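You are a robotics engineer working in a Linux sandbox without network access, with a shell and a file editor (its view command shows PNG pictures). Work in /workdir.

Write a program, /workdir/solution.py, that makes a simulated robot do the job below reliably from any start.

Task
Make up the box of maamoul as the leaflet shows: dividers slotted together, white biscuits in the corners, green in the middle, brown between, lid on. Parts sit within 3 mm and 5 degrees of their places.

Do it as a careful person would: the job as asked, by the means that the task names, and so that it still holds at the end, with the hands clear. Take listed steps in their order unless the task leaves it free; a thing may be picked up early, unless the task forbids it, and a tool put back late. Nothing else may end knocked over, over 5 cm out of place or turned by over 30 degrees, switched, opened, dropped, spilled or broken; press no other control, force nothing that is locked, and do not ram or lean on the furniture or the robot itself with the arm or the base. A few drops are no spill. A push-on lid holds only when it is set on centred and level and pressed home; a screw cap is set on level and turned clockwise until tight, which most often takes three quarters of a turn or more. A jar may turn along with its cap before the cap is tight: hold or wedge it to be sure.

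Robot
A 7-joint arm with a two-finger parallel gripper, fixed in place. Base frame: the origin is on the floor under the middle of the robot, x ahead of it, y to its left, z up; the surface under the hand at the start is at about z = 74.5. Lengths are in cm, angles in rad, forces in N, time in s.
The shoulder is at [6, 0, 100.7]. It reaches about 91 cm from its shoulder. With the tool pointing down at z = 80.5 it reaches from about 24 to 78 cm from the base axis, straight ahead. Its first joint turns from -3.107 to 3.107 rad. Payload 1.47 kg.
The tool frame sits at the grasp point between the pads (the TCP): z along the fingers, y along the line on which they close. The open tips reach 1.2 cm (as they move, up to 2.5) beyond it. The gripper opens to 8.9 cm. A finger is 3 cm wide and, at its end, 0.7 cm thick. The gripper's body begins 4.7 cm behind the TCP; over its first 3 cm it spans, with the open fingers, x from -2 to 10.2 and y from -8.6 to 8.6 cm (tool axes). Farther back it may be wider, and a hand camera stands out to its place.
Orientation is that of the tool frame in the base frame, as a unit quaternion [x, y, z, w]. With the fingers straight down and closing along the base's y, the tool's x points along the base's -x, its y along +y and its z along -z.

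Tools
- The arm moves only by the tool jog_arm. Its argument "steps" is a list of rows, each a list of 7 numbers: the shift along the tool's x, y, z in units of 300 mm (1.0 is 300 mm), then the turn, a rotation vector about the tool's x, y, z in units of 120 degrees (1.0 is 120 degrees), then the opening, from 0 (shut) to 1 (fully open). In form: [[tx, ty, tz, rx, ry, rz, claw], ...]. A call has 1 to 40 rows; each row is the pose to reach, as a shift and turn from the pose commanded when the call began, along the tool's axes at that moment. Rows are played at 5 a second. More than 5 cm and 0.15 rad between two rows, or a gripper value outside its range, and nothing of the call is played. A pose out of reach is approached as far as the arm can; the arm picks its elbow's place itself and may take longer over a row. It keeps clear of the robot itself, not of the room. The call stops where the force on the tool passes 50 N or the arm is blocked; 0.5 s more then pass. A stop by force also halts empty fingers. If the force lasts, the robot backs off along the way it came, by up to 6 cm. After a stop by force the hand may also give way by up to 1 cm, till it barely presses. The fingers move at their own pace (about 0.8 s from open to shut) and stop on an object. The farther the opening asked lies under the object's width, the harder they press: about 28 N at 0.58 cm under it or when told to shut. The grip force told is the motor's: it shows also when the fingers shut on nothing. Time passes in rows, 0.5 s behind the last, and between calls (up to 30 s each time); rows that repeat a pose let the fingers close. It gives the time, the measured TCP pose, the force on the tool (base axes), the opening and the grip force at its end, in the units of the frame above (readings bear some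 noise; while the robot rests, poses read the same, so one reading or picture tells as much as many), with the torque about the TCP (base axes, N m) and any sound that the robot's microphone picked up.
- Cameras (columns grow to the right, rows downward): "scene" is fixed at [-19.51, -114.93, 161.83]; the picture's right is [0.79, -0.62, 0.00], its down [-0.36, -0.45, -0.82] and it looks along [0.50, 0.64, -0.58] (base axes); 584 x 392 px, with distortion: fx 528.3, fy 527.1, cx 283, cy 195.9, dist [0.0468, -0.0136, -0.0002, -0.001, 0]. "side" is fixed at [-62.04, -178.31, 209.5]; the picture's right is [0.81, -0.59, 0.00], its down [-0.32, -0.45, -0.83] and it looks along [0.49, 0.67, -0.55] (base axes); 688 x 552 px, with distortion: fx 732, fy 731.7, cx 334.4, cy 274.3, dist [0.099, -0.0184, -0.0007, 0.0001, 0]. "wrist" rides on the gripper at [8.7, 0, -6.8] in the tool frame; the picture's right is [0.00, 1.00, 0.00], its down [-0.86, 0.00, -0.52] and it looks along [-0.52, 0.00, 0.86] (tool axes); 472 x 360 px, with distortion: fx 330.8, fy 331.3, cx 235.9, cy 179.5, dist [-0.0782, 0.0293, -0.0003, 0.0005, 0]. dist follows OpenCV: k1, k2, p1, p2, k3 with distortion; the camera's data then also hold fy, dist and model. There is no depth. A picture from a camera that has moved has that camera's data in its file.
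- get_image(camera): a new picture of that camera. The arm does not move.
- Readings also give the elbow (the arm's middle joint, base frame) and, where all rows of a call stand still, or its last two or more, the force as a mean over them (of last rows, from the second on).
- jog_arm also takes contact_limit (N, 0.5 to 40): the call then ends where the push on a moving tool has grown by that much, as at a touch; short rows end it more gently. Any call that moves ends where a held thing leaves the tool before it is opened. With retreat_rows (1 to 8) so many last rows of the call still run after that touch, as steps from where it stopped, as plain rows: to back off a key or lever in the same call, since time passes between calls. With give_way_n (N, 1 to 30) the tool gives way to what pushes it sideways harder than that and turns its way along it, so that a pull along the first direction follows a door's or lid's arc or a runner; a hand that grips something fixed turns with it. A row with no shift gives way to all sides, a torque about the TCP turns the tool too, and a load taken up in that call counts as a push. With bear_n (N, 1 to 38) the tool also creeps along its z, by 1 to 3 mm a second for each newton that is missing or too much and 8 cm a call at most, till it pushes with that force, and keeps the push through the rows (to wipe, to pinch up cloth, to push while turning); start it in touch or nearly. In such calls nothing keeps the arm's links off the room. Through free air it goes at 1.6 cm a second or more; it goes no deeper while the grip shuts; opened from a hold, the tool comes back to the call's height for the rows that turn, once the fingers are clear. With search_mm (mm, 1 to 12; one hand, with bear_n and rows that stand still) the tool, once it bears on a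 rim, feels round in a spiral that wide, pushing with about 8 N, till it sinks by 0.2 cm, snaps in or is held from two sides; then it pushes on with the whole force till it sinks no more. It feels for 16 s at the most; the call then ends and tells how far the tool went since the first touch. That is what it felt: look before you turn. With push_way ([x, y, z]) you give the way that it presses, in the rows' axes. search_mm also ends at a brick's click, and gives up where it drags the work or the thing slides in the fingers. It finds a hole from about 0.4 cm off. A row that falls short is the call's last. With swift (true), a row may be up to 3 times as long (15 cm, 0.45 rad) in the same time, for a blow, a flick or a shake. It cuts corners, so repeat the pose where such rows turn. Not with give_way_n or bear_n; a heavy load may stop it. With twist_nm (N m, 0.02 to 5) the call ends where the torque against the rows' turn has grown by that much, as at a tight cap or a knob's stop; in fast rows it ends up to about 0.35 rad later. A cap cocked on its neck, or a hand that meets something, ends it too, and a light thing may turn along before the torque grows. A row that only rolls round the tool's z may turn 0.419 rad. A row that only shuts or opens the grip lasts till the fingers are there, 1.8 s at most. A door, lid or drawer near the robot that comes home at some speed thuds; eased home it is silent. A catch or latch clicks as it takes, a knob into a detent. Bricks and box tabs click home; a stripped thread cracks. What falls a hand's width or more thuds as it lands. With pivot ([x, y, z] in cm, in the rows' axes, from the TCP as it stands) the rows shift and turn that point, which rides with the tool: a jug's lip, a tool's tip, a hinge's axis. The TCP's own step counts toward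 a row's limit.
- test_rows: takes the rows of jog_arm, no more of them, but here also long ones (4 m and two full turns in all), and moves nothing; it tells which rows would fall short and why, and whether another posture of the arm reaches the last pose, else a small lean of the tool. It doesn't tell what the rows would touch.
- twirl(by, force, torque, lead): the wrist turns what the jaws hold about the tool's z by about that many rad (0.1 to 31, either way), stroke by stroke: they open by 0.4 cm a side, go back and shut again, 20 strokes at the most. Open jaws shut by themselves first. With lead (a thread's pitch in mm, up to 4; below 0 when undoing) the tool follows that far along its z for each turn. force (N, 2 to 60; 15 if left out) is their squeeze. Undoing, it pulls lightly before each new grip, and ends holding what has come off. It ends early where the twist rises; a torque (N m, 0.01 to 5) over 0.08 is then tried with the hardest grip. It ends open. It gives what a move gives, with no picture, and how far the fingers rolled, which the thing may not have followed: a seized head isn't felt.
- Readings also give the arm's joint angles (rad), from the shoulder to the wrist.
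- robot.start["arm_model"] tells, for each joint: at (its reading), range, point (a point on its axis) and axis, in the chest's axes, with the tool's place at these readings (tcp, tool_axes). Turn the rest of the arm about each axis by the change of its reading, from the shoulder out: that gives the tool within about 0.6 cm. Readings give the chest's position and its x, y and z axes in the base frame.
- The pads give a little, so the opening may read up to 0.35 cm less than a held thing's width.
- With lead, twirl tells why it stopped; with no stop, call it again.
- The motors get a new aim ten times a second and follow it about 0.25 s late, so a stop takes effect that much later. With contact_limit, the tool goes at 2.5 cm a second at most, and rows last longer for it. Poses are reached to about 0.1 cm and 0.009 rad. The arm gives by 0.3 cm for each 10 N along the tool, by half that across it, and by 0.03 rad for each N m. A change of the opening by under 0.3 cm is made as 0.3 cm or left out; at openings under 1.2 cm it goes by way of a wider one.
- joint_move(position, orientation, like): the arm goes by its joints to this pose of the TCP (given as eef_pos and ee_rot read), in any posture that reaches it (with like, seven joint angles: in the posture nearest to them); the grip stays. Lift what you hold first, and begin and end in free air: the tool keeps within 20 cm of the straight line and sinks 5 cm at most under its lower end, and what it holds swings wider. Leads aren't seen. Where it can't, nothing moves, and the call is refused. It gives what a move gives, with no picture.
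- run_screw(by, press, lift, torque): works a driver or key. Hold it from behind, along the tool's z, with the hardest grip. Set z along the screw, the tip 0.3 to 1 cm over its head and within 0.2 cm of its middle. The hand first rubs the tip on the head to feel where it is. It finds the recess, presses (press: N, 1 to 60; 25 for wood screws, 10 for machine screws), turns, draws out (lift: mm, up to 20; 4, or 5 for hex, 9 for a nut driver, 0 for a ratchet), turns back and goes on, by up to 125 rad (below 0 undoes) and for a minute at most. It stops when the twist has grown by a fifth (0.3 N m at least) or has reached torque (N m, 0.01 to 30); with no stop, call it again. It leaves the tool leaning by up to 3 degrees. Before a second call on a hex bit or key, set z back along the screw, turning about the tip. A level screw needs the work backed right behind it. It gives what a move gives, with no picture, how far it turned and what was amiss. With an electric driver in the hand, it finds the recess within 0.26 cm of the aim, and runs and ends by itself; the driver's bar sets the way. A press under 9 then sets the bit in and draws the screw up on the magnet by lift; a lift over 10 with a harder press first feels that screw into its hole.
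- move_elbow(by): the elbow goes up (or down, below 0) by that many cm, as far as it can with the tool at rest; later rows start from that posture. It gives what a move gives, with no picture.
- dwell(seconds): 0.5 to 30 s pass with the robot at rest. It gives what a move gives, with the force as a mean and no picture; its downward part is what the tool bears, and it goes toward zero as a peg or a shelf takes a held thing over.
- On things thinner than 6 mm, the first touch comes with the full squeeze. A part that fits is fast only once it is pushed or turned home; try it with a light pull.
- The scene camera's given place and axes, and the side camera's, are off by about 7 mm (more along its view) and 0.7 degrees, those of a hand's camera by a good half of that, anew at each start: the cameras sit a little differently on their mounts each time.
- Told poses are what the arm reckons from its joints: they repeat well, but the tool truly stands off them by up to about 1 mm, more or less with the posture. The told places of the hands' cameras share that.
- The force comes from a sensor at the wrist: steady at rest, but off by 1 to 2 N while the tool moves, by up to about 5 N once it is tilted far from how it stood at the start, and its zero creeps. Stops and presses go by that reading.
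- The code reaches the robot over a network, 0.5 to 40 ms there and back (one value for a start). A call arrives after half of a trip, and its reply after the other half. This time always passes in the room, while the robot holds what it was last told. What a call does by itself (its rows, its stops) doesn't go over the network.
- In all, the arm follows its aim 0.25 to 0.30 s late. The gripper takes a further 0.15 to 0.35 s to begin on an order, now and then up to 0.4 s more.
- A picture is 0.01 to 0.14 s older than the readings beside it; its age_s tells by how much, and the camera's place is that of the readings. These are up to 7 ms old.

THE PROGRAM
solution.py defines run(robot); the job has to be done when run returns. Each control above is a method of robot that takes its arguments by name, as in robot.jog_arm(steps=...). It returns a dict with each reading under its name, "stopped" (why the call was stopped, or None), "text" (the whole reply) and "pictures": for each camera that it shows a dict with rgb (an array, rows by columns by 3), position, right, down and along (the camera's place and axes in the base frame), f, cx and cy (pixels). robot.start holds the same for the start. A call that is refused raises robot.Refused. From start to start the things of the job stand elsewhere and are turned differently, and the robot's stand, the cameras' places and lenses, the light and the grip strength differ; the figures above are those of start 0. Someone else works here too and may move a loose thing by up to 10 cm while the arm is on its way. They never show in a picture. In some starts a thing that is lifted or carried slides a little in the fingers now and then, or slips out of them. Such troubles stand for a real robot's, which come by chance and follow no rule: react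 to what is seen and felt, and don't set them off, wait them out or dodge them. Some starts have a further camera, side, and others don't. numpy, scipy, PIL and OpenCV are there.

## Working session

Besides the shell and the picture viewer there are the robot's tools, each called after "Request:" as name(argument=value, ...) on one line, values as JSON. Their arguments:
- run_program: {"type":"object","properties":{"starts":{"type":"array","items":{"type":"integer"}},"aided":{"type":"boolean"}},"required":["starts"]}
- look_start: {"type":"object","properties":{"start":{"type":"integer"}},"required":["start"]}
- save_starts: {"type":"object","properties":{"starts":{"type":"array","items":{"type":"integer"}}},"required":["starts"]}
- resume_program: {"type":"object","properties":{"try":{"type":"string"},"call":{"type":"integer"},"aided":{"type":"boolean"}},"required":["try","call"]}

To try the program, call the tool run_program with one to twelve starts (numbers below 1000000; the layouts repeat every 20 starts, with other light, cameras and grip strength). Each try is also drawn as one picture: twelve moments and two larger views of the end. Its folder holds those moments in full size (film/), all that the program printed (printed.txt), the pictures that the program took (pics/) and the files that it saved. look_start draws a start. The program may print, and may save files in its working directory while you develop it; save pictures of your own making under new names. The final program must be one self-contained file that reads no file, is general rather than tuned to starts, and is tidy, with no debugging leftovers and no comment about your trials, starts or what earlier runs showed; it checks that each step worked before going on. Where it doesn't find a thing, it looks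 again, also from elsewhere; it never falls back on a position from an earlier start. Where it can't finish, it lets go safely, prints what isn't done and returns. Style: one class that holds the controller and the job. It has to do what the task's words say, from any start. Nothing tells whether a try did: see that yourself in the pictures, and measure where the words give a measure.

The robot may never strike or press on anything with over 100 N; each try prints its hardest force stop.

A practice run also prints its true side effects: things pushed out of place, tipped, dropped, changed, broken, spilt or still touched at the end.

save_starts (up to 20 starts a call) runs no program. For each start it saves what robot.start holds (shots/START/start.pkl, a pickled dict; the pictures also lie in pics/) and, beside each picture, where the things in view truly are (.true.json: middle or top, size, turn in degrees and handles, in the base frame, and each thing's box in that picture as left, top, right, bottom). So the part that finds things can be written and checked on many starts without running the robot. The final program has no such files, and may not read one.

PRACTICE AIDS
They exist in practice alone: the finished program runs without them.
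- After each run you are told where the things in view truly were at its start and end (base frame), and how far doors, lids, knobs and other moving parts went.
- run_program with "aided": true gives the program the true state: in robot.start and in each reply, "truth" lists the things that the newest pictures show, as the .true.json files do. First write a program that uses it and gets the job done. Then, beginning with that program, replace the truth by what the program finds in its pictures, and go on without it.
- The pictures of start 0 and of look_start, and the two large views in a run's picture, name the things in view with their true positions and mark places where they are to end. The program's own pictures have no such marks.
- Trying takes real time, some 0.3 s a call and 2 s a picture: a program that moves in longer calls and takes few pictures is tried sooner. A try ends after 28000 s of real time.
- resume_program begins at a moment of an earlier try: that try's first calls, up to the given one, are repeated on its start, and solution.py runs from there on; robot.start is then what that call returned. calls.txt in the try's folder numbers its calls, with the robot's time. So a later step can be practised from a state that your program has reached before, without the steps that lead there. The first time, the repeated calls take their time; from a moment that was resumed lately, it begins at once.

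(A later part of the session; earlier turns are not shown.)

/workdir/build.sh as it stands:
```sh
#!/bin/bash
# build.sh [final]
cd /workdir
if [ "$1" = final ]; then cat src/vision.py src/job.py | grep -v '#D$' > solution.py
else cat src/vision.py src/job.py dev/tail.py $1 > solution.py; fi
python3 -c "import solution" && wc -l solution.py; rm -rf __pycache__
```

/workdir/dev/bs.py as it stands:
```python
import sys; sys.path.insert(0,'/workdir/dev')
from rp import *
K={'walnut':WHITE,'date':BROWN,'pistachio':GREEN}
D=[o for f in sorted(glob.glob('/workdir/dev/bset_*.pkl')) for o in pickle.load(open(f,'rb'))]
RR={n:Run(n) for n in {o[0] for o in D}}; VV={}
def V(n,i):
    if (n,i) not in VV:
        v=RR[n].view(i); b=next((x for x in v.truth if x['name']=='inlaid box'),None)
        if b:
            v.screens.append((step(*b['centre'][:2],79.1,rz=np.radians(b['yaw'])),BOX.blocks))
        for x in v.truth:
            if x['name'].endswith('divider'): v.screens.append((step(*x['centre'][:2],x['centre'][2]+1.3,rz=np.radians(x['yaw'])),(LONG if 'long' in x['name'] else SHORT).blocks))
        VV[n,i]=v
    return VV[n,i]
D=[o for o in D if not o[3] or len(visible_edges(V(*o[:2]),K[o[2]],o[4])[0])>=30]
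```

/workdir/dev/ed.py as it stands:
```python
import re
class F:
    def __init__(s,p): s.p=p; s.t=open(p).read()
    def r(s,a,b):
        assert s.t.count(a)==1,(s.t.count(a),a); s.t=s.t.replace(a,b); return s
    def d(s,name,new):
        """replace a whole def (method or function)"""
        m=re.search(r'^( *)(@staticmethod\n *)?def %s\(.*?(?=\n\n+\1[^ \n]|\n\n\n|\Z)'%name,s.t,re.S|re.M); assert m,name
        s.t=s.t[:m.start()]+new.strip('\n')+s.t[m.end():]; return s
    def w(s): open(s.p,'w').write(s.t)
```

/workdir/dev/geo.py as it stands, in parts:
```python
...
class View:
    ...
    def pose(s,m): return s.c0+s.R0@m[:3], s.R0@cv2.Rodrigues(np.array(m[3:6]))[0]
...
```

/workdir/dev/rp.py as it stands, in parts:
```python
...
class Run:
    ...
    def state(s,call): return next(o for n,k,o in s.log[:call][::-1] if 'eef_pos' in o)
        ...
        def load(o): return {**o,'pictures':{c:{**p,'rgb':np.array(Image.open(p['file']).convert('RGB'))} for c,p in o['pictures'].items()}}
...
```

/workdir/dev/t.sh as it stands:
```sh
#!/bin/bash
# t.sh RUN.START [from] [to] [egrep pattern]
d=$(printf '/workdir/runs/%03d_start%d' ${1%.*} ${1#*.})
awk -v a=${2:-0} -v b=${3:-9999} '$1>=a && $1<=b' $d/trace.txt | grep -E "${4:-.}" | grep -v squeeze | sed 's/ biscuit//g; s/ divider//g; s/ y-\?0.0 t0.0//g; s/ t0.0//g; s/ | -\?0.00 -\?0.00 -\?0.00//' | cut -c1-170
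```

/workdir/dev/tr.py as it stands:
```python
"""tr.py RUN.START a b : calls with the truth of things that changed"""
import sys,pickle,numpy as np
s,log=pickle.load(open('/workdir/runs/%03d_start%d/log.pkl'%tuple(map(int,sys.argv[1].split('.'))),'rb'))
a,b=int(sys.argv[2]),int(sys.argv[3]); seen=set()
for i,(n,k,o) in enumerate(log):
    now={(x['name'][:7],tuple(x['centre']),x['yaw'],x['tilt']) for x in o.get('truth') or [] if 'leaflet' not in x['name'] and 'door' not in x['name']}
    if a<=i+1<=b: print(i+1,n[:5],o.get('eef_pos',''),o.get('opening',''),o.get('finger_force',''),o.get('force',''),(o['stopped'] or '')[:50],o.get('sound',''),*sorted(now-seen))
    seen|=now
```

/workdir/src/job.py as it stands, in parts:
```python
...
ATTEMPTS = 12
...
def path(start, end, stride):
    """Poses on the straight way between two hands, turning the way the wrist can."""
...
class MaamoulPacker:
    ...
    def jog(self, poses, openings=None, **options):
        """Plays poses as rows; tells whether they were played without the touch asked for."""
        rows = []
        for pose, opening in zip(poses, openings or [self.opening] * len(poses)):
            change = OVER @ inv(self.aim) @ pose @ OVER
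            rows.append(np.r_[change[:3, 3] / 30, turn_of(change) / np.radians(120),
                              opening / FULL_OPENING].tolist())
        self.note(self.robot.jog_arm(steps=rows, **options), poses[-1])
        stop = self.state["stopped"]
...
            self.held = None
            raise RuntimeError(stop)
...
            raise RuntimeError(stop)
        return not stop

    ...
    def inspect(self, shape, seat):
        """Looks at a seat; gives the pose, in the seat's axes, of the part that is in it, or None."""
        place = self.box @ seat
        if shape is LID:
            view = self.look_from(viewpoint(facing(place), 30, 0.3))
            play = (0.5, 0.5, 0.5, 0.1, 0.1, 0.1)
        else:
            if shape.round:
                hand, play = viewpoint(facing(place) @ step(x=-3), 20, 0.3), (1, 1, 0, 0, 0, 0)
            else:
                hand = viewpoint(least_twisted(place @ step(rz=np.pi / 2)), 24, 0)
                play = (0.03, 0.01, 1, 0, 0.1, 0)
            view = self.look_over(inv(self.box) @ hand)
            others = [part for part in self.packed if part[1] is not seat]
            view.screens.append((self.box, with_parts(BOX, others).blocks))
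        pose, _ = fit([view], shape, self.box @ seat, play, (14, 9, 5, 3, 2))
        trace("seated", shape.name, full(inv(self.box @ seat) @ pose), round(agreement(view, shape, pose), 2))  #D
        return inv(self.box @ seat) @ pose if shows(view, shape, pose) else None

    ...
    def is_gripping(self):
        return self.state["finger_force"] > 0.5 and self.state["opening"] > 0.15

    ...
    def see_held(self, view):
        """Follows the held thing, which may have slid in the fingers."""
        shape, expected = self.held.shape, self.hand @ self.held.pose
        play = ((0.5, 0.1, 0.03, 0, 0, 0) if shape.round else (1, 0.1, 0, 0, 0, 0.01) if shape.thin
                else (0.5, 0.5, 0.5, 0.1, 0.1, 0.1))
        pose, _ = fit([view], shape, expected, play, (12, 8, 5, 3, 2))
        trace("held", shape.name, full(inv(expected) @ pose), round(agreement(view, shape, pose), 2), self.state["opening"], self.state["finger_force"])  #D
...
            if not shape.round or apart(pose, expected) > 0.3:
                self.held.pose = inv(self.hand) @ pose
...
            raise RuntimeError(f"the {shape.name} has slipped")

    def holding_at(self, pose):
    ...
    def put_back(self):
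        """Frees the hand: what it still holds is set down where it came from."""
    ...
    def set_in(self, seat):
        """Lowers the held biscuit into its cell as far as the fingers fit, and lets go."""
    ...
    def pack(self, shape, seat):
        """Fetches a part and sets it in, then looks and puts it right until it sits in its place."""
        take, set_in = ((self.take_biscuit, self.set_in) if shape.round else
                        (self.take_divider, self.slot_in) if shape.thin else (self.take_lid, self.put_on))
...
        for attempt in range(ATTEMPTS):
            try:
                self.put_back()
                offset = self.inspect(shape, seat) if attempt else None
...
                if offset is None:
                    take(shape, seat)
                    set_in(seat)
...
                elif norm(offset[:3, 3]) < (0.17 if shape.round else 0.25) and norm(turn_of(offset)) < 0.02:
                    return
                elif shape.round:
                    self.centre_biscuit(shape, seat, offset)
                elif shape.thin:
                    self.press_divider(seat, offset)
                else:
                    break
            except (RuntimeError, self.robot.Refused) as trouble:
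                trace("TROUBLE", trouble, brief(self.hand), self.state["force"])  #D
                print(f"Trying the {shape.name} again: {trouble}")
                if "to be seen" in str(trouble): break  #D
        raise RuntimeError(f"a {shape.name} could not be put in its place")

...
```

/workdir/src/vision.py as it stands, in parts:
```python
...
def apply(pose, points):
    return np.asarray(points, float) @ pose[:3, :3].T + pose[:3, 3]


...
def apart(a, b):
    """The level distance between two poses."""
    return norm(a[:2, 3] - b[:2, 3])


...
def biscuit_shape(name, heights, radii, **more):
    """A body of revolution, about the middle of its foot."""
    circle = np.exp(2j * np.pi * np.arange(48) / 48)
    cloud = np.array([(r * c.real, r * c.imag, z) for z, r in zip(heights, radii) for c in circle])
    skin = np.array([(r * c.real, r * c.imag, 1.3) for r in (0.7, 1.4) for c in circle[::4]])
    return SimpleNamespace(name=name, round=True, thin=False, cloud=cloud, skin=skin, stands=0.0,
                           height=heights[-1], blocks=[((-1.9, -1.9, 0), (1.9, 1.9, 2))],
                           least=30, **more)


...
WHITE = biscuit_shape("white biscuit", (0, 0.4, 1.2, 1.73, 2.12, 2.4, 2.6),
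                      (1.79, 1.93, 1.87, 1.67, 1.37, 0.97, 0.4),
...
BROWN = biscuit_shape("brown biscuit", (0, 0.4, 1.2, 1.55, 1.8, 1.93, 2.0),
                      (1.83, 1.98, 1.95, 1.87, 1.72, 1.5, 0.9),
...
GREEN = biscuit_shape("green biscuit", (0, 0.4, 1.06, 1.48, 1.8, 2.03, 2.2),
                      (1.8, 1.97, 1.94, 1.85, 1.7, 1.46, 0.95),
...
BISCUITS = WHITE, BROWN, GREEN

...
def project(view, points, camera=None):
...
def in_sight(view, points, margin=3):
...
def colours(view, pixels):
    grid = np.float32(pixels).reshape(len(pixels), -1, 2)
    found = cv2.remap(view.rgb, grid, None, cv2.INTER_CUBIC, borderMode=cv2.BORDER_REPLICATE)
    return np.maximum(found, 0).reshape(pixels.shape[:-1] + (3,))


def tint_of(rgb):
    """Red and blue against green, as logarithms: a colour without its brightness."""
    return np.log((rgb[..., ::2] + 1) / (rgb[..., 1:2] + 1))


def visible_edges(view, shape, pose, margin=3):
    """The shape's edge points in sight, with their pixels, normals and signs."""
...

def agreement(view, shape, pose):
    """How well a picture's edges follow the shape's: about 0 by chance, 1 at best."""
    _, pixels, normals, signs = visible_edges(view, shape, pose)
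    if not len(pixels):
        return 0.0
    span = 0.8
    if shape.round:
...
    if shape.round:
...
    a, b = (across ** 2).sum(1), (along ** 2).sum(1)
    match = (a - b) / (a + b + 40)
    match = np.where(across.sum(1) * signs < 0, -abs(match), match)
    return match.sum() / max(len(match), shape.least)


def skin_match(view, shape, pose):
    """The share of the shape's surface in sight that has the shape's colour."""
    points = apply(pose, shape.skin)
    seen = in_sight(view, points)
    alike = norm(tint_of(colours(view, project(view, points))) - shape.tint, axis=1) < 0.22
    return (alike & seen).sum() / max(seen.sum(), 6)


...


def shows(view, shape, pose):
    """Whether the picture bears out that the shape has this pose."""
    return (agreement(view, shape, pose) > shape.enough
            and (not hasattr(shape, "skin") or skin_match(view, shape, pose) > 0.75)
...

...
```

```bash
cd /workdir
python3 - <<'E'
import sys; sys.path.insert(0,'dev')
from ed import F
v=F('src/vision.py')
v.d('agreement','''def agreement(view, shape, pose):
    """How well a picture's edges follow the shape's: about 0 by chance, 1 at best."""
    _, pixels, normals, signs = visible_edges(view, shape, pose)
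    if not len(pixels):
        return 0.0
    span = 0.8
    if shape.round:
        # A biscuit's rim is crimped, so it is judged in a blurred picture.
        span = 0.25 * view.focal[0] / max(5, norm(pose[:3, 3] - view.camera[:3, 3]))
        view = SimpleNamespace(rgb=cv2.GaussianBlur(view.rgb, (0, 0), 0.6 * span))
    ways = span * np.stack([normals, normals[:, ::-1] * [1, -1]])
    sides = colours(view, pixels + np.stack([ways, -ways]))
    if shape.round:
        sides = 126 * np.concatenate([tint_of(sides), np.log(sides.mean(3, keepdims=True) + 1) / 4], 3)
    across, along = sides[0] - sides[1]
    a, b = (across ** 2).sum(1), (along ** 2).sum(1)
    match = (a - b) / (a + b + 40)
    match = np.where(across.sum(1) * signs < 0, -abs(match), match)
    return match.sum() / max(len(match), shape.least)''')
v.d('shows','''def is_fluted(view, pose):
    """Whether the sixteen ridges of a white biscuit show, which a patch of glare lacks."""
    circle = np.exp(2j * np.pi * np.arange(64) / 64)
    rings = apply(pose, [[(r * c.real, r * c.imag, z) for c in circle]
                         for r, z in ((1.37, 2.1), (1.55, 1.85), (1.7, 1.6))])
    light = np.log(colours(view, project(view, rings)).mean((0, 2)) + 1)
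    ripple = np.clip(2 * light - np.roll(light, 2) - np.roll(light, -2), -0.15, 0.15)
    power = abs(fft.rfft(ripple * in_sight(view, rings[1]))) ** 2
    return power[13:19].sum() > 0.3 * (power.sum() + 4)


def shows(view, shape, pose):
    """Whether the picture bears out that the shape has this pose."""
    return (agreement(view, shape, pose) > shape.enough
            and (not hasattr(shape, "skin") or skin_match(view, shape, pose) > 0.75)
            and (shape is not WHITE or is_fluted(view, pose)))''')
v.r('least=30, enough=0.36, **more','least=30, **more')
v.r('''tint=(0.04, -0.09), held_at=0.55)''','''
                      tint=(0.04, -0.09), enough=0.45, held_at=0.55)''')
v.r('''tint=(0.44, -0.54), held_at=0.7)''','''
                      tint=(0.44, -0.54), enough=0.7, held_at=0.7)''')
v.r('''tint=(-0.14, -0.77), held_at=0.6)''','''
                      tint=(-0.14, -0.77), enough=0.6, held_at=0.6)''')
v.t=v.t.replace(', \n',',\n')
v.w()
j=F('src/job.py')
j.r('''        if stop and ("contact_limit" not in options or "left the tool" in stop):
            raise RuntimeError(stop)
''','''        if stop and "left the tool" in stop:
            self.held = None
            raise RuntimeError(stop)
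        if stop and "contact_limit" not in options:
            raise RuntimeError(stop)
''')
j.r('''pose if agreement(view, shape, pose) > shape.enough else None''','''pose if shows(view, shape, pose) else None''')
j.r('''        if not self.is_gripping() or agreement(view, shape, pose) < 0.8 * shape.enough:
            raise RuntimeError(f"the {shape.name} has slipped")
        if not shape.round or apart(pose, expected) > 0.3:
            self.held.pose = inv(self.hand) @ pose
''','''        if agreement(view, shape, pose) > 0.8 * shape.enough:
            if not shape.round or apart(pose, expected) > 0.3:
                self.held.pose = inv(self.hand) @ pose
        elif not (shape.round and self.is_gripping()):
            raise RuntimeError(f"the {shape.name} has slipped")
''')
j.r('''        for attempt in range(ATTEMPTS):
            try:
                self.put_back()
                offset = self.inspect(shape, seat) if attempt else None
                if offset is None:
                    take(shape, seat)
                    set_in(seat)
''','''        released = False
        for attempt in range(ATTEMPTS):
            try:
                self.put_back()
                offset = self.inspect(shape, seat) if attempt else None
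                if offset is None and released:
                    raise RuntimeError("it does not show in its place")
                if offset is None:
                    take(shape, seat)
                    set_in(seat)
                    released = True
''')
j.w()
E
./build.sh
```

```text
1023 solution.py
```

Request:
run_program(starts=[1,10], aided=true)

```text
start 1: the program ran to its end; ended at 991 s after 482 calls; force stops 0; side effects: maamoul pistachio0 is still touched; picture: runs/014_start1/film.png
truly, at the start (base frame, cm): inlaid box middle [53.1, -8.1, 76.8], turned -90.0 degrees; long divider middle [48.0, 14.8, 76.3], turned -2.0 degrees; short divider middle [42.9, -26.4, 76.3], turned 9.0 degrees; long divider middle [47.8, 10.0, 76.3], turned -2.0 degrees; short divider middle [43.6, -30.9, 76.3], turned 9.0 degrees; walnut maamoul middle [41.2, 33.3, 76.3], turned -92.0 degrees; walnut maamoul middle [41.0, 27.3, 76.3], turned -55.0 degrees; walnut maamoul middle [48.7, 33.0, 76.3], turned -18.0 degrees; walnut maamoul middle [56.2, 32.7, 76.3], turned 19.0 degrees; date maamoul middle [40.7, 21.3, 76.0], turned -92.0 degrees; date maamoul middle [48.5, 27.0, 76.0], turned -55.0 degrees; date maamoul middle [48.2, 21.0, 76.0], turned -18.0 degrees; date maamoul middle [56.0, 26.7, 76.0], turned 19.0 degrees; pistachio maamoul middle [55.7, 20.7, 76.1], turned -92.0 degrees; inlaid box lid middle [45.7, -43.3, 76.6], turned 9.0 degrees; maamoul tray middle [48.3, 21.8, 75.1], turned -92.0 degrees
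truly, at the end (base frame, cm): inlaid box middle [53.2, -8.2, 76.8], turned -90.0 degrees; long divider middle [50.3, -8.2, 76.4], turned -90.0 degrees; short divider middle [53.2, -11.4, 76.4], turned 0.0 degrees; long divider middle [56.1, -8.2, 76.4], turned -90.0 degrees; short divider middle [53.2, -5.0, 76.4], turned 0.0 degrees; walnut maamoul middle [59.0, -14.6, 76.4], turned -177.0 degrees; walnut maamoul middle [47.4, -14.6, 76.4], turned -57.0 degrees; walnut maamoul middle [59.1, -1.8, 76.4], turned -33.0 degrees; walnut maamoul middle [47.5, -1.8, 76.4], turned -35.0 degrees; date maamoul middle [47.6, -8.2, 76.1], turned -124.0 degrees; date maamoul middle [53.3, -14.5, 76.1], turned -178.0 degrees; date maamoul middle [59.1, -8.2, 76.1], turned -46.0 degrees; date maamoul middle [53.3, -1.7, 76.1], turned 75.0 degrees; pistachio maamoul middle [48.5, -8.3, 78.5], turned -126.0 degrees; inlaid box lid middle [45.7, -43.4, 76.6], turned 9.0 degrees; divider tray middle [44.9, -38.4, 75.1], turned -81.0 degrees
Trying the white biscuit again: stopped in row 7: the held thing left the tool; the commanded pose is now the measured one
Trying the white biscuit again: the white biscuit is not where it was
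Trying the green biscuit again: stopped in row 2: the held thing left the tool; the commanded pose is now the measured one
Trying the green biscuit again: the green biscuit is not where it was
Trying the green biscuit again: the green biscuit is not where it was
Trying the green biscuit again: the green biscuit is not where it was
Trying the green biscuit again: the green biscuit is not where it was
Trying the green biscuit again: the green biscuit is not where it was
Trying the green biscuit again: the green biscuit is not where it was
Trying the green biscuit again: the green biscuit is not where it was
Trying the green biscuit again: the green biscuit is not where it was
Trying the green biscuit again: the green biscuit is not where it was
Trying the green biscuit again: the green biscuit is not where it was
Trying the green biscuit again: the green biscuit is not where it was
Stopped: a green biscuit could not be put in its place. Not in place: green biscuit, lid.

start 10: the program ran to its end; ended at 459 s after 225 calls; force stops 0; side effects: none; picture: runs/014_start10/film.png
truly, at the start (base frame, cm): inlaid box middle [50.4, 39.1, 76.8], turned -46.0 degrees; long divider middle [35.8, 57.0, 76.3], turned 45.0 degrees; short divider middle [64.6, 24.9, 76.3], turned 35.0 degrees; long divider middle [39.2, 53.6, 76.3], turned 45.0 degrees; short divider middle [67.3, 21.1, 76.3], turned 35.0 degrees; walnut maamoul middle [17.7, 64.5, 76.3], turned -45.0 degrees; walnut maamoul middle [21.9, 60.3, 76.3], turned -8.0 degrees; walnut maamoul middle [23.0, 69.8, 76.3], turned 29.0 degrees; walnut maamoul middle [28.3, 75.1, 76.3], turned 66.0 degrees; date maamoul middle [26.1, 56.0, 76.0], turned -45.0 degrees; date maamoul middle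 [27.2, 65.6, 76.0], turned -8.0 degrees; date maamoul middle [31.4, 61.3, 76.0], turned 29.0 degrees; date maamoul middle [32.5, 70.9, 76.0], turned 66.0 degrees; pistachio maamoul middle [38.6, 67.3, 76.1], turned 111.0 degrees; inlaid box lid middle [74.6, 10.9, 76.6], turned 35.0 degrees; maamoul tray middle [30.9, 61.9, 75.1], turned -45.0 degrees
truly, at the end (base frame, cm): inlaid box middle [50.4, 39.1, 76.8], turned -46.0 degrees; long divider middle [48.4, 37.1, 76.4], turned -46.0 degrees; short divider middle [52.7, 36.8, 76.4], turned 44.0 degrees; long divider middle [52.5, 41.1, 76.4], turned -46.0 degrees; short divider middle [48.2, 41.4, 76.4], turned 44.0 degrees; walnut maamoul middle [59.1, 38.6, 76.4], turned -130.0 degrees; walnut maamoul middle [50.7, 30.4, 76.4], turned 2.0 degrees; walnut maamoul middle [50.2, 47.6, 76.4], turned 12.0 degrees; walnut maamoul middle [28.1, 68.5, 77.0], turned 123.0 degrees; date maamoul middle [26.1, 56.1, 76.0], turned -45.0 degrees; date maamoul middle [27.0, 65.4, 76.0], turned -5.0 degrees; date maamoul middle [31.4, 61.4, 76.0], turned 29.0 degrees; date maamoul middle [32.6, 70.9, 76.0], turned 66.0 degrees; pistachio maamoul middle [38.6, 67.4, 76.1], turned 111.0 degrees; inlaid box lid middle [74.6, 10.9, 76.6], turned 35.0 degrees; divider tray middle [71.7, 14.9, 75.1], turned -55.0 degrees
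Trying the white biscuit again: stopped in row 9: the held thing left the tool; the commanded pose is now the measured one
Trying the white biscuit again: no white biscuit is to be seen
Stopped: a white biscuit could not be put in its place. Not in place: white biscuit, brown biscuit, brown biscuit, brown biscuit, brown biscuit, green biscuit, lid.
```

```bash
cd /workdir && dev/t.sh 14.1 100 400 'TROUBLE|seated|NUDGE|held|grasp' | head -70; echo; dev/t.sh 14.10 100 200 'TROUBLE|seated|NUDGE|held|grasp'
```

```text
101 grasp (41.28 33.31 75.09) (40.95 32.93 77.96 y49.1) 1.44 0.1
110 held white (0.07 -0.02 0.02) 0.76 3.89 3.0
116 seated white (-0.05 0.05 0.00) 0.75
118 grasp (41.05 27.32 75.14) (41.44 27.62 78.01 y37.9) 1.46 0.0
125 held white (0.15 -0.02 0.06) 0.67 4.0 2.6
131 seated white (-0.02 0.05 0.00) 0.85
133 grasp (48.77 33.02 75.03) (48.40 32.67 77.90 y43.4) 1.43 0.1
140 TROUBLE stopped in row 7: the held thing left the tool; the commanded pose is now the measured one (50.37 25.86 83.62 y42.5 t0.2) [-0.4, 0.5, 0.0]
142 seated white (-0.98 -0.35 0.00) 0.27
144 grasp (48.83 32.58 75.05) (48.54 32.17 77.92 y54.4) 1.41 0.3
146 TROUBLE the white is not where it was (48.45 32.27 81.06 y54.7) [0.1, 0.1, -0.2]
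148 seated white (-0.94 -0.41 0.00) 0.31
150 grasp (45.23 33.49 75.14) (44.85 33.16 78.01 y40.5) 1.46 0.0
157 held white (0.04 0.03 0.06) 0.64 3.89 2.3
163 seated white (-0.22 0.05 0.00) 0.79
166 NUDGE (0.04 0.02 -0.03 | 0.12 -0.11 0.30)
170 seated white (0.06 0.01 0.00) 0.73
172 grasp (56.26 32.70 75.02) (56.74 32.84 77.89 y15.9) 1.36 -0.3
179 held white (0.13 -0.00 0.01) 0.76 4.0 3.5
185 seated white (0.05 0.05 0.00) 0.78
187 grasp (48.48 26.94 74.81) (48.48 26.94 77.83 y32.4) 1.55 0.0
195 held brown (0.09 -0.01 0.04) 0.74 4.0 2.9
201 seated brown (-0.08 0.06 0.00) 0.91
203 grasp (48.28 20.95 74.94) (48.28 20.95 77.96 y26.4) 1.55 0.0
211 held brown (0.05 -0.00 0.04) 0.72 3.89 2.4
217 seated brown (-0.00 0.03 0.00) 0.92
219 grasp (40.69 21.24 74.77) (40.69 21.24 77.79 y31.5) 1.55 0.0
225 held brown (0.11 -0.01 0.05) 0.76 4.0 2.2
231 seated brown (-0.02 -0.01 0.00) 0.91
233 grasp (56.06 26.69 74.93) (56.06 26.69 77.95 y33.8) 1.54 0.1
241 held brown (0.02 0.02 0.03) 0.61 3.84 3.3
247 seated brown (0.09 0.04 0.00) 0.9
249 grasp (55.78 20.75 75.14) (55.78 20.75 78.06 y22.6) 1.56 0.0
255 TROUBLE stopped in row 2: the held thing left the tool; the commanded pose is now the measured one (55.79 20.73 78.00 y22.6 t0.1) [0.1, 0.0, -0.3]
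257 seated green (-0.49 -0.89 0.00) 0.34
277 grasp (49.37 -7.99 75.35) (49.37 -7.99 78.27 y-10.4) 1.44 0.0
280 TROUBLE the green is not where it was (49.37 -7.58 81.15 y-10.5) [0.0, 0.2, -0.5]
282 seated green (-0.41 -0.86 0.00) 0.37
302 grasp (49.31 -7.49 75.29) (49.31 -7.49 78.21 y-9.8) 1.42 0.0
305 TROUBLE the green is not where it was (49.31 -7.40 81.13 y-9.7) [-0.1, 0.0, -0.4]
307 seated green (-0.48 -0.88 0.00) 0.37
327 grasp (49.29 -7.38 75.24) (49.29 -7.38 78.16 y-9.7) 1.4 0.0
330 TROUBLE the green is not where it was (49.32 -7.23 81.15 y-9.9) [0.0, 0.0, -0.2]
332 seated green (-0.48 -0.87 0.00) 0.38
343 grasp (49.47 -10.51 75.06) (49.47 -10.51 77.98 y-13.6) 1.3 0.0
345 TROUBLE the green is not where it was (50.00 -10.26 82.00 y-13.2 t1.4) [0.4, 4.7, 15.0]
347 seated green (-0.52 -0.89 0.00) 0.31
358 grasp (49.21 -10.56 75.06) (49.21 -10.56 77.98 y-13.7) 1.23 0.0
360 TROUBLE the green is not where it was (49.54 -10.48 82.09 y-13.5 t0.8) [-1.2, 3.8, 13.9]
362 seated green (-0.48 -0.86 0.00) 0.35
373 grasp (49.21 -10.58 75.08) (49.21 -10.58 78.00 y-13.8) 1.28 0.0
375 TROUBLE the green is not where it was (49.55 -10.53 82.07 y-13.4 t0.7) [-1.0, 4.5, 14.7]
377 seated green (-0.53 -0.87 0.00) 0.31
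388 grasp (49.14 -10.65 75.05) (49.14 -10.65 77.97 y-13.9) 1.3 0.0
390 TROUBLE the green is not where it was (49.38 -10.56 82.04 y-13.2 t0.4) [-1.8, 4.7, 13.0]
392 seated green (-0.49 -0.89 0.00) 0.33

100 grasp (17.51 64.41 75.15) (17.52 63.91 78.02 y91.3) 1.45 0.2
109 held white (0.10 0.00 0.04) 0.77 3.88 3.5
115 seated white (-0.32 -0.08 0.00) 0.8
118 NUDGE (-0.02 -0.01 -0.05 | -0.14 -0.07 -0.09)
122 seated white (0.06 0.06 0.00) 0.74
124 grasp (21.75 60.17 75.11) (21.88 60.66 77.98 y75.3) 1.47 0.0
132 held white (0.16 -0.05 0.06) 0.7 3.95 3.6
138 seated white (0.15 -0.42 0.00) 0.82
141 NUDGE (-0.01 0.02 -0.09 | 0.08 -0.14 0.05)
145 seated white (-0.07 0.09 0.00) 0.85
147 grasp (22.79 69.71 75.04) (22.83 69.10 77.91 y93.6 t2.9) 1.41 0.3
154 held white (0.09 0.07 0.05) 0.66 3.91 2.5
160 seated white (-0.04 0.17 0.00) 0.78
163 NUDGE (0.02 0.02 -0.01 | -0.09 -0.21 -0.18)
167 seated white (-0.03 -0.05 0.00) 0.73
169 grasp (28.10 75.04 75.00) (28.16 74.75 77.73 y102.2 t20.1) 1.02 0.5
175 TROUBLE stopped in row 9: the held thing left the tool; the commanded pose is now the measured one (32.37 63.80 83.69 y72.5 t20.1) [-0.5, -0.3, 0.3]
177 seated white (-0.12 -1.03 0.00) 0.37
```

```bash
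cd /workdir && python3 dev/tr.py 14.1 135 146 | cut -c1-200; echo; python3 dev/tr.py 14.1 252 259 | cut -c1-200; echo; python3 dev/tr.py 14.10 171 177 | cut -c1-220; grep -E '^(13[7-9]|25[3-5]) squeeze' runs/014_start1/trace.txt;  grep -E '^17[0-5] squeeze' runs/014_start10/trace.txt; python3 - <<'E'
import pickle
s,log=pickle.load(open('/workdir/runs/014_start1/log.pkl','rb'))
print(log[139][2]['text'][:420]); print(log[254][2]['text'][:420])
E
```

```text
135 get_i      
136 jog_a [48.34, 32.49, 78.0] 4.8 0.0 [0.2, 0.2, -0.1]  
137 jog_a [48.34, 32.49, 77.99] 3.92 0.3 [0.2, 0.2, 0.0]  
138 jog_a [48.34, 32.49, 77.99] 3.92 2.2 [0.1, 0.2, -0.2]  
139 jog_a [48.34, 32.49, 77.99] 3.92 2.6 [0.2, 0.3, -0.1]  
140 jog_a [50.31, 25.83, 83.63] 3.79 0.1 [-0.4, 0.5, 0.0] stopped in row 7: the held thing left the tool; th  ('walnut ', (48.8, 32.5, 76.3), -28.0, 0)
141 jog_a [54.8, -1.6, 85.37] 3.79 0.0 [0.4, 0.2, -0.7]  
142 get_i      
143 jog_a [47.8, 23.9, 98.9] 8.88 0.1 [0.2, -0.4, -0.6]  
144 get_i      
145 jog_a [48.35, 32.26, 81.08] 4.8 0.1 [0.1, 0.1, -0.2]   ('walnut ', (45.2, 33.4, 76.3), -30.0, 0)
146 get_i      

252 jog_a [55.72, 20.7, 78.0] 4.8 0.1 [0.3, 0.1, -0.4]  
253 jog_a [55.73, 20.7, 78.0] 3.96 2.2 [0.3, 0.2, -0.3]  
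254 jog_a [55.73, 20.7, 78.01] 3.96 2.1 [0.2, 0.2, -0.2]  
255 jog_a [55.73, 20.7, 78.01] 3.96 3.7 [0.1, 0.0, -0.3] stopped in row 2: the held thing left the tool; th 
256 jog_a [48.81, -7.4, 85.5] 3.96 4.4 [0.4, 0.2, -1.1]   ('pistach', (49.3, -7.5, 83.7), -124.0, 17)
257 get_i      
258 jog_a [47.7, 23.87, 98.92] 8.88 0.0 [0.2, -0.2, -0.8]   ('pistach', (49.2, -8.3, 78.6), -123.0, 15)
259 get_i      

171 get_i      
172 jog_a [28.28, 74.84, 77.8] 4.79 0.0 [-0.5, -0.3, 0.2]  
173 jog_a [28.29, 74.85, 77.81] 3.91 0.6 [-0.3, -0.3, 0.4]  
174 jog_a [28.28, 74.85, 77.82] 3.91 5.1 [-0.5, -0.3, 0.4]  
175 jog_a [32.38, 63.87, 83.69] 3.8 0.1 [-0.5, -0.3, 0.3] stopped in row 9: the held thing left the tool; th  ('date ma', (27.0, 65.4, 76.0), -5.0, 0) ('date ma', (32.6, 70.9, 76.0), 66.0, 0) ('walnut ', (28.1, 68.5, 77.
176 jog_a [38.93, 36.46, 85.45] 3.8 0.0 [-0.2, -0.3, 0.2]  
177 get_i      
137 squeeze 3.88 3.92 0.3
138 squeeze 3.81 3.92 2.2
139 squeeze 3.77 3.92 2.6
253 squeeze 3.88 3.96 2.2
254 squeeze 3.84 3.96 2.1
173 squeeze 3.88 3.91 0.6
174 squeeze 3.81 3.91 5.1
time: 279.1
eef_pos: [50.31, 25.83, 83.63]
ee_rot: [0.932, 0.362, 0.0, -0.002]
force: [-0.4, 0.5, 0.0]
wrist_torque: [-0.09, -0.04, 0.01]
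opening: 3.79
finger_force: 0.1
joint angles: [0.387, 0.312, 0.145, 2.047, -0.058, 0.785, -0.175]
elbow: [18.58, 6.0, 127.01]
joints allow a turn about the tool's z of: [3.84, -3.491]
chest position: [-0.01, 0.01, 100.7]
chest axes: [[1.0, 0.0, 0.0], [0.0, 1.0, 0.0], [0.0, 0.0, 1.0
time: 522.8
eef_pos: [55.73, 20.7, 78.01]
ee_rot: [0.981, 0.196, 0.001, 0.0]
force: [0.1, 0.0, -0.3]
mean force: [0.21, 0.1, -0.21]
wrist_torque: [-0.02, 0.03, -0.01]
opening: 3.96
finger_force: 3.7
joint angles: [0.358, 0.489, 0.038, 1.96, -0.028, 0.689, 0.017]
elbow: [23.18, 6.59, 124.11]
joints allow a turn about the tool's z of: [3.665, -3.665]
chest position: [-0.01, 0.01, 100.7]
chest axes: [[1.0, 0.0, 0.0], [0
```

```bash
cd /workdir
python3 dev/tr.py 14.10 175 175 | cut -c150-400; python3 - <<'E'
import sys; sys.path.insert(0,'dev')
from ed import F
j=F('src/job.py')
j.r('''        stop = self.state["stopped"]
''','''        stop = None if openings else self.state["stopped"]
''')
j.r('''            if force > 2.2:''','''            if force > 2.8:''')
j.r('''                if "to be seen" in str(trouble): break  #D
''','''                if "to be seen" in str(trouble) or attempt > 4: break  #D
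''')
j.r('''print(f"Trying the {shape.name} again: {trouble}")''','''print(f"Trying the {shape.name} again: {str(trouble).split(';')[0]}")''')
j.w()
E
./build.sh
```

```text
) ('date ma', (32.6, 70.9, 76.0), 66.0, 0) ('walnut ', (28.1, 68.5, 77.0), 123.0, 87)
1023 solution.py
```

Request:
run_program(starts=[2,3,4,5], aided=true)

```text
start 2: the program ran to its end; ended at 553 s after 270 calls; force stops 0; side effects: maamoul walnut1 broken; maamoul walnut2 broken; picture: runs/015_start2/film.png
truly, at the start (base frame, cm): inlaid box middle [45.0, 29.0, 76.8], turned -41.0 degrees; long divider middle [31.3, 45.8, 76.3], turned 45.0 degrees; short divider middle [60.7, 15.5, 76.3], turned 44.0 degrees; long divider middle [34.7, 42.4, 76.3], turned 45.0 degrees; short divider middle [63.9, 12.2, 76.3], turned 44.0 degrees; walnut maamoul middle [13.1, 53.3, 76.3], turned -45.0 degrees; walnut maamoul middle [17.4, 49.1, 76.3], turned -8.0 degrees; walnut maamoul middle [18.4, 58.6, 76.3], turned 29.0 degrees; walnut maamoul middle [23.7, 63.9, 76.3], turned 66.0 degrees; date maamoul middle [21.6, 44.8, 76.0], turned -45.0 degrees; date maamoul middle [22.7, 54.4, 76.0], turned -8.0 degrees; date maamoul middle [26.9, 49.2, 76.0], turned 46.0 degrees; date maamoul middle [28.0, 59.7, 76.0], turned 66.0 degrees; pistachio maamoul middle [32.2, 55.4, 76.1], turned -45.0 degrees; inlaid box lid middle [71.3, 3.2, 76.6], turned -138.0 degrees; maamoul tray middle [26.4, 50.7, 75.1], turned -45.0 degrees
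truly, at the end (base frame, cm): inlaid box middle [45.3, 28.9, 76.8], turned -41.0 degrees; long divider middle [43.4, 26.7, 76.4], turned -41.0 degrees; short divider middle [47.8, 26.8, 76.4], turned 49.0 degrees; long divider middle [47.3, 31.1, 76.4], turned -41.0 degrees; short divider middle [42.9, 31.1, 76.4], turned 49.0 degrees; walnut maamoul middle [54.0, 29.2, 76.4], turned -120.0 degrees; walnut maamoul middle [1177.3, 32.3, -5998.7], turned -8.0 degrees; walnut maamoul middle [1248.1, -38.4, -5998.7], turned 28.0 degrees; walnut maamoul middle [46.3, 20.4, 76.4], turned 8.0 degrees; date maamoul middle [21.6, 44.8, 76.0], turned -45.0 degrees; date maamoul middle [22.7, 54.4, 76.0], turned -8.0 degrees; date maamoul middle [26.9, 49.2, 76.0], turned 46.0 degrees; date maamoul middle [28.0, 59.7, 76.0], turned 66.0 degrees; pistachio maamoul middle [32.2, 55.4, 76.1], turned -45.0 degrees; inlaid box lid middle [71.3, 3.2, 76.6], turned -138.0 degrees; divider tray middle [69.2, 6.7, 75.1], turned -46.0 degrees
Trying the white biscuit again: stopped in row 4: the held thing left the tool
Trying the white biscuit again: stopped in row 5: the held thing left the tool
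Trying the white biscuit again: stopped in row 2: the held thing left the tool
Trying the white biscuit again: the white biscuit is not where it was
Trying the white biscuit again: no white biscuit is to be seen
Stopped: a white biscuit could not be put in its place. Not in place: white biscuit, white biscuit, brown biscuit, brown biscuit, brown biscuit, brown biscuit, green biscuit, lid.

start 3: the program ran to its end; ended at 653 s after 318 calls; force stops 0; side effects: none; picture: runs/015_start3/film.png
truly, at the start (base frame, cm): inlaid box middle [47.4, 6.6, 76.8], turned -109.0 degrees; long divider middle [49.5, 30.2, 76.3], turned 0.0 degrees; short divider middle [45.9, -12.9, 76.3], turned 5.0 degrees; long divider middle [49.5, 25.4, 76.3], turned 0.0 degrees; short divider middle [46.3, -17.5, 76.3], turned 5.0 degrees; walnut maamoul middle [42.0, 48.4, 76.3], turned -90.0 degrees; walnut maamoul middle [42.0, 42.4, 76.3], turned -53.0 degrees; walnut maamoul middle [49.5, 48.4, 76.3], turned -16.0 degrees; walnut maamoul middle [57.0, 48.4, 76.3], turned 21.0 degrees; date maamoul middle [42.0, 36.4, 76.0], turned -90.0 degrees; date maamoul middle [49.5, 42.4, 76.0], turned -53.0 degrees; date maamoul middle [49.5, 36.4, 76.0], turned -16.0 degrees; date maamoul middle [57.0, 42.4, 76.0], turned 21.0 degrees; pistachio maamoul middle [57.0, 36.4, 76.1], turned -90.0 degrees; inlaid box lid middle [47.4, -30.0, 76.6], turned 5.0 degrees; divider tray middle [47.0, -25.0, 75.1], turned -85.0 degrees
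truly, at the end (base frame, cm): inlaid box middle [47.6, 6.7, 76.8], turned -109.0 degrees; long divider middle [44.9, 7.7, 76.4], turned 71.0 degrees; short divider middle [46.6, 3.7, 76.4], turned -19.0 degrees; long divider middle [50.4, 5.7, 76.4], turned 71.0 degrees; short divider middle [48.7, 9.7, 76.4], turned -19.0 degrees; walnut maamoul middle [55.2, 10.8, 76.4], turned -156.0 degrees; walnut maamoul middle [40.0, 2.6, 76.4], turned -87.0 degrees; walnut maamoul middle [50.9, -1.3, 76.4], turned -122.0 degrees; walnut maamoul middle [44.2, 14.6, 76.4], turned -133.0 degrees; date maamoul middle [45.5, 0.5, 76.1], turned 116.0 degrees; date maamoul middle [42.2, 8.5, 76.1], turned -118.0 degrees; date maamoul middle [49.8, 12.8, 76.1], turned 16.0 degrees; date maamoul middle [53.2, 4.7, 76.1], turned -34.0 degrees; pistachio maamoul middle [47.7, 6.7, 76.2], turned -146.0 degrees; inlaid box lid middle [47.7, 6.7, 80.1], turned 71.0 degrees; maamoul box leaflet middle [79.1, 15.9, 87.8], turned -86.0 degrees
Trying the long divider again: the long divider has slipped
Trying the long divider again: the long divider has slipped
Trying the white biscuit again: the white biscuit is not where it was
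The box is made up.

start 4: the program ran to its end; ended at 538 s after 267 calls; force stops 0; side effects: none; picture: runs/015_start4/film.png
truly, at the start (base frame, cm): inlaid box middle [43.2, 33.7, 76.8], turned -44.0 degrees; long divider middle [26.2, 47.8, 76.3], turned 43.0 degrees; short divider middle [56.1, 21.1, 76.3], turned 37.0 degrees; long divider middle [29.5, 44.3, 76.3], turned 43.0 degrees; short divider middle [58.9, 17.4, 76.3], turned 37.0 degrees; walnut maamoul middle [8.3, 55.9, 76.3], turned -47.0 degrees; walnut maamoul middle [12.4, 51.5, 76.3], turned -10.0 degrees; walnut maamoul middle [13.8, 61.0, 76.3], turned 27.0 degrees; walnut maamoul middle [19.3, 66.2, 76.3], turned 64.0 degrees; date maamoul middle [16.5, 47.1, 76.0], turned -47.0 degrees; date maamoul middle [17.9, 56.7, 76.0], turned -10.0 degrees; date maamoul middle [22.0, 52.3, 76.0], turned 27.0 degrees; date maamoul middle [23.4, 61.8, 76.0], turned 64.0 degrees; pistachio maamoul middle [27.5, 57.4, 76.1], turned -47.0 degrees; inlaid box lid middle [66.4, 7.3, 76.6], turned 37.0 degrees; maamoul tray middle [21.4, 52.9, 75.1], turned -47.0 degrees
truly, at the end (base frame, cm): inlaid box middle [43.3, 33.7, 76.8], turned -43.0 degrees; long divider middle [41.4, 31.6, 76.4], turned -43.0 degrees; short divider middle [45.7, 31.6, 76.4], turned 47.0 degrees; long divider middle [45.3, 35.8, 76.4], turned -43.0 degrees; short divider middle [41.0, 35.9, 76.4], turned 47.0 degrees; walnut maamoul middle [44.0, 25.1, 76.4], turned -46.0 degrees; walnut maamoul middle [52.0, 33.6, 76.4], turned -91.0 degrees; walnut maamoul middle [42.7, 42.4, 76.4], turned 13.0 degrees; walnut maamoul middle [34.8, 33.9, 76.4], turned -72.0 degrees; date maamoul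 middle [48.1, 29.4, 76.1], turned -168.0 degrees; date maamoul middle [47.5, 38.0, 76.1], turned -40.0 degrees; date maamoul middle [39.5, 29.5, 76.1], turned 4.0 degrees; date maamoul middle [38.7, 38.1, 76.1], turned 90.0 degrees; pistachio maamoul middle [43.5, 33.7, 76.2], turned -104.0 degrees; inlaid box lid middle [43.4, 33.7, 80.1], turned 137.0 degrees; maamoul box leaflet middle [64.1, 53.7, 87.8], turned -52.0 degrees
The box is made up.

start 5: the program ran to its end; ended at 557 s after 272 calls; force stops 0; side effects: none; picture: runs/015_start5/film.png
truly, at the start (base frame, cm): inlaid box middle [49.9, 23.8, 76.8], turned -50.0 degrees; long divider middle [34.8, 42.2, 76.3], turned 45.0 degrees; short divider middle [64.9, 12.7, 76.3], turned 36.0 degrees; long divider middle [38.2, 38.8, 76.3], turned 45.0 degrees; short divider middle [67.6, 8.9, 76.3], turned 36.0 degrees; walnut maamoul middle [16.7, 49.8, 76.3], turned -45.0 degrees; walnut maamoul middle [20.9, 45.5, 76.3], turned -8.0 degrees; walnut maamoul middle [22.0, 55.1, 76.3], turned 29.0 degrees; walnut maamoul middle [27.3, 60.4, 76.3], turned 66.0 degrees; date maamoul middle [25.2, 41.3, 76.0], turned -45.0 degrees; date maamoul middle [26.2, 50.9, 76.0], turned -8.0 degrees; date maamoul middle [30.5, 46.6, 76.0], turned 29.0 degrees; date maamoul middle [31.5, 56.2, 76.0], turned 66.0 degrees; pistachio maamoul middle [35.8, 51.9, 76.1], turned -45.0 degrees; inlaid box lid middle [75.0, -1.3, 76.6], turned 36.0 degrees; maamoul tray middle [29.9, 47.2, 75.1], turned -45.0 degrees
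truly, at the end (base frame, cm): inlaid box middle [50.0, 23.6, 76.8], turned -50.0 degrees; long divider middle [47.8, 21.7, 76.4], turned -50.0 degrees; short divider middle [52.1, 21.1, 76.4], turned 40.0 degrees; long divider middle [52.3, 25.4, 76.4], turned -50.0 degrees; short divider middle [48.0, 26.0, 76.4], turned 40.0 degrees; walnut maamoul middle [58.6, 22.3, 76.4], turned -136.0 degrees; walnut maamoul middle [50.5, 32.2, 76.4], turned -21.0 degrees; walnut maamoul middle [49.7, 15.0, 76.4], turned 33.0 degrees; walnut maamoul middle [41.5, 24.7, 76.4], turned -6.0 degrees; date maamoul middle [54.2, 18.6, 76.1], turned -157.0 degrees; date maamoul middle [54.6, 27.3, 76.1], turned -34.0 degrees; date maamoul middle [45.6, 19.8, 76.1], turned 6.0 degrees; date maamoul middle [45.9, 28.5, 76.1], turned 95.0 degrees; pistachio maamoul middle [50.1, 23.6, 76.2], turned -104.0 degrees; inlaid box lid middle [50.1, 23.5, 80.1], turned 130.0 degrees; maamoul box leaflet middle [65.9, 51.8, 87.8], turned -50.0 degrees
The box is made up.
```

```bash
cd /workdir
grep -E 'TROUBLE|squeeze|grasp|held white|seated white' runs/015_start2/trace.txt | sed 's/the commanded pose is now the measured one//' | cut -c1-150 | head -60; dev/t.sh 15.3 0 70 'held|TROUBLE|confirm'
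```

```text
104 grasp (17.41 49.22 75.13 y-0.0 t0.0) (17.40 48.72 78.00 y88.4 t0.0) 1.44 0.2
108 squeeze 3.88 3.95 2.1
109 squeeze 3.84 3.95 12.7
110 TROUBLE stopped in row 4: the held thing left the tool;  (17.42 48.53 83.53 y88.4 t0.3) [-0.2, -0.2, -0.4]
112 seated white biscuit (0.17 -1.01 0.00 | 0.00 0.00 -0.00) 0.37
114 grasp (13.24 53.50 75.23 y-0.0 t0.0) (13.18 53.01 78.10 y82.3 t0.0) 1.46 0.0
118 squeeze 3.88 3.87 0.1
119 squeeze 3.81 3.87 2.3
120 squeeze 3.77 3.87 2.6
121 squeeze 3.73 3.87 4.1
124 held white biscuit (0.08 -0.03 0.02 | -0.00 -0.00 -0.00) 0.75 3.87 3.8
130 seated white biscuit (0.10 0.18 0.00 | 0.00 0.00 -0.00) 0.66
137 seated white biscuit (-0.12 -0.17 0.00 | 0.00 0.00 -0.00) 0.8
144 seated white biscuit (0.02 0.06 0.00 | 0.00 0.00 0.00) 0.72
146 grasp (18.56 58.77 75.14 y-0.0 t0.0) (18.51 59.27 78.01 y95.1 t0.0) 1.42 0.3
150 squeeze 3.88 3.93 0.1
151 squeeze 3.81 3.87 1.9
152 squeeze 3.77 3.87 4.1
153 TROUBLE stopped in row 5: the held thing left the tool;  (18.68 58.73 83.58 y95.2 t0.4) [-0.2, -0.4, -0.6]
156 seated white biscuit (-0.91 -0.10 0.00 | 0.00 0.00 0.00) 0.34
158 grasp (18.37 58.84 75.04 y-0.0 t0.0) (18.38 59.34 77.91 y89.6 t0.0) 1.41 0.2
162 squeeze 3.88 3.93 1.2
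163 squeeze 3.84 3.93 2.5
164 squeeze 3.8 3.93 12.5
165 TROUBLE stopped in row 2: the held thing left the tool;  (18.25 59.14 79.69 y89.8 t0.3) [0.3, -0.8, -0.5]
168 seated white biscuit (-0.93 -0.42 0.00 | 0.00 0.00 -0.00) 0.32
170 grasp (23.89 64.05 75.07 y-0.0 t0.0) (23.46 64.30 77.94 y148.9 t0.0) 1.35 1.29
174 squeeze 3.88 3.95 1.2
175 squeeze 3.84 3.95 4.7
178 held white biscuit (0.13 -0.02 0.03 | -0.00 -0.00 -0.00) 0.7 3.95 4.4
184 seated white biscuit (0.16 -0.14 0.00 | 0.00 0.00 0.00) 0.82
191 seated white biscuit (0.03 0.08 0.00 | 0.00 0.00 0.00) 0.83
218 grasp (41.76 24.67 75.11 y-0.0 t0.0) (41.35 24.38 77.98 y34.6 t0.0) 1.19 0.0
220 TROUBLE the white biscuit is not where it was (41.34 24.34 81.00 y34.6 t0.0) [0.1, -0.7, -0.3]
222 seated white biscuit (-0.70 -0.14 0.00 | 0.00 0.00 -0.00) 0.26
270 TROUBLE no white biscuit is to be seen (60.82 14.96 99.33 y146.7 t5.7) [-0.6, -0.8, -0.3]
22 confirm long (49.56 25.33 77.67 y0.2) 0.94
24 confirm long (49.56 25.36 77.66 y0.3) 0.93
29 held long (-0.08 -0.02 0.00 | 0.00 -0.00 0.17) 0.5 0.4 26.3
29 TROUBLE the long has slipped (50.78 7.26 83.75 y70.5 t12.6) [0.2, 0.1, 0.1]
39 confirm long (49.48 25.40 77.64 y0.5) 0.92
41 confirm long (49.50 25.34 77.63 y0.4) 0.89
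46 held long (-0.04 -0.01 0.00 | 0.00 0.00 0.10) 0.56 0.4 26.3
46 TROUBLE the long has slipped (50.77 7.25 83.81 y70.6 t12.7) [0.2, 0.2, -0.3]
56 confirm long (49.51 25.38 77.60 y0.3) 0.92
58 confirm long (49.49 25.34 77.62 y0.3) 0.95
63 held long (-0.04 0.00 0.00 | 0.00 0.00 0.25) 0.6 0.4 25.7
```

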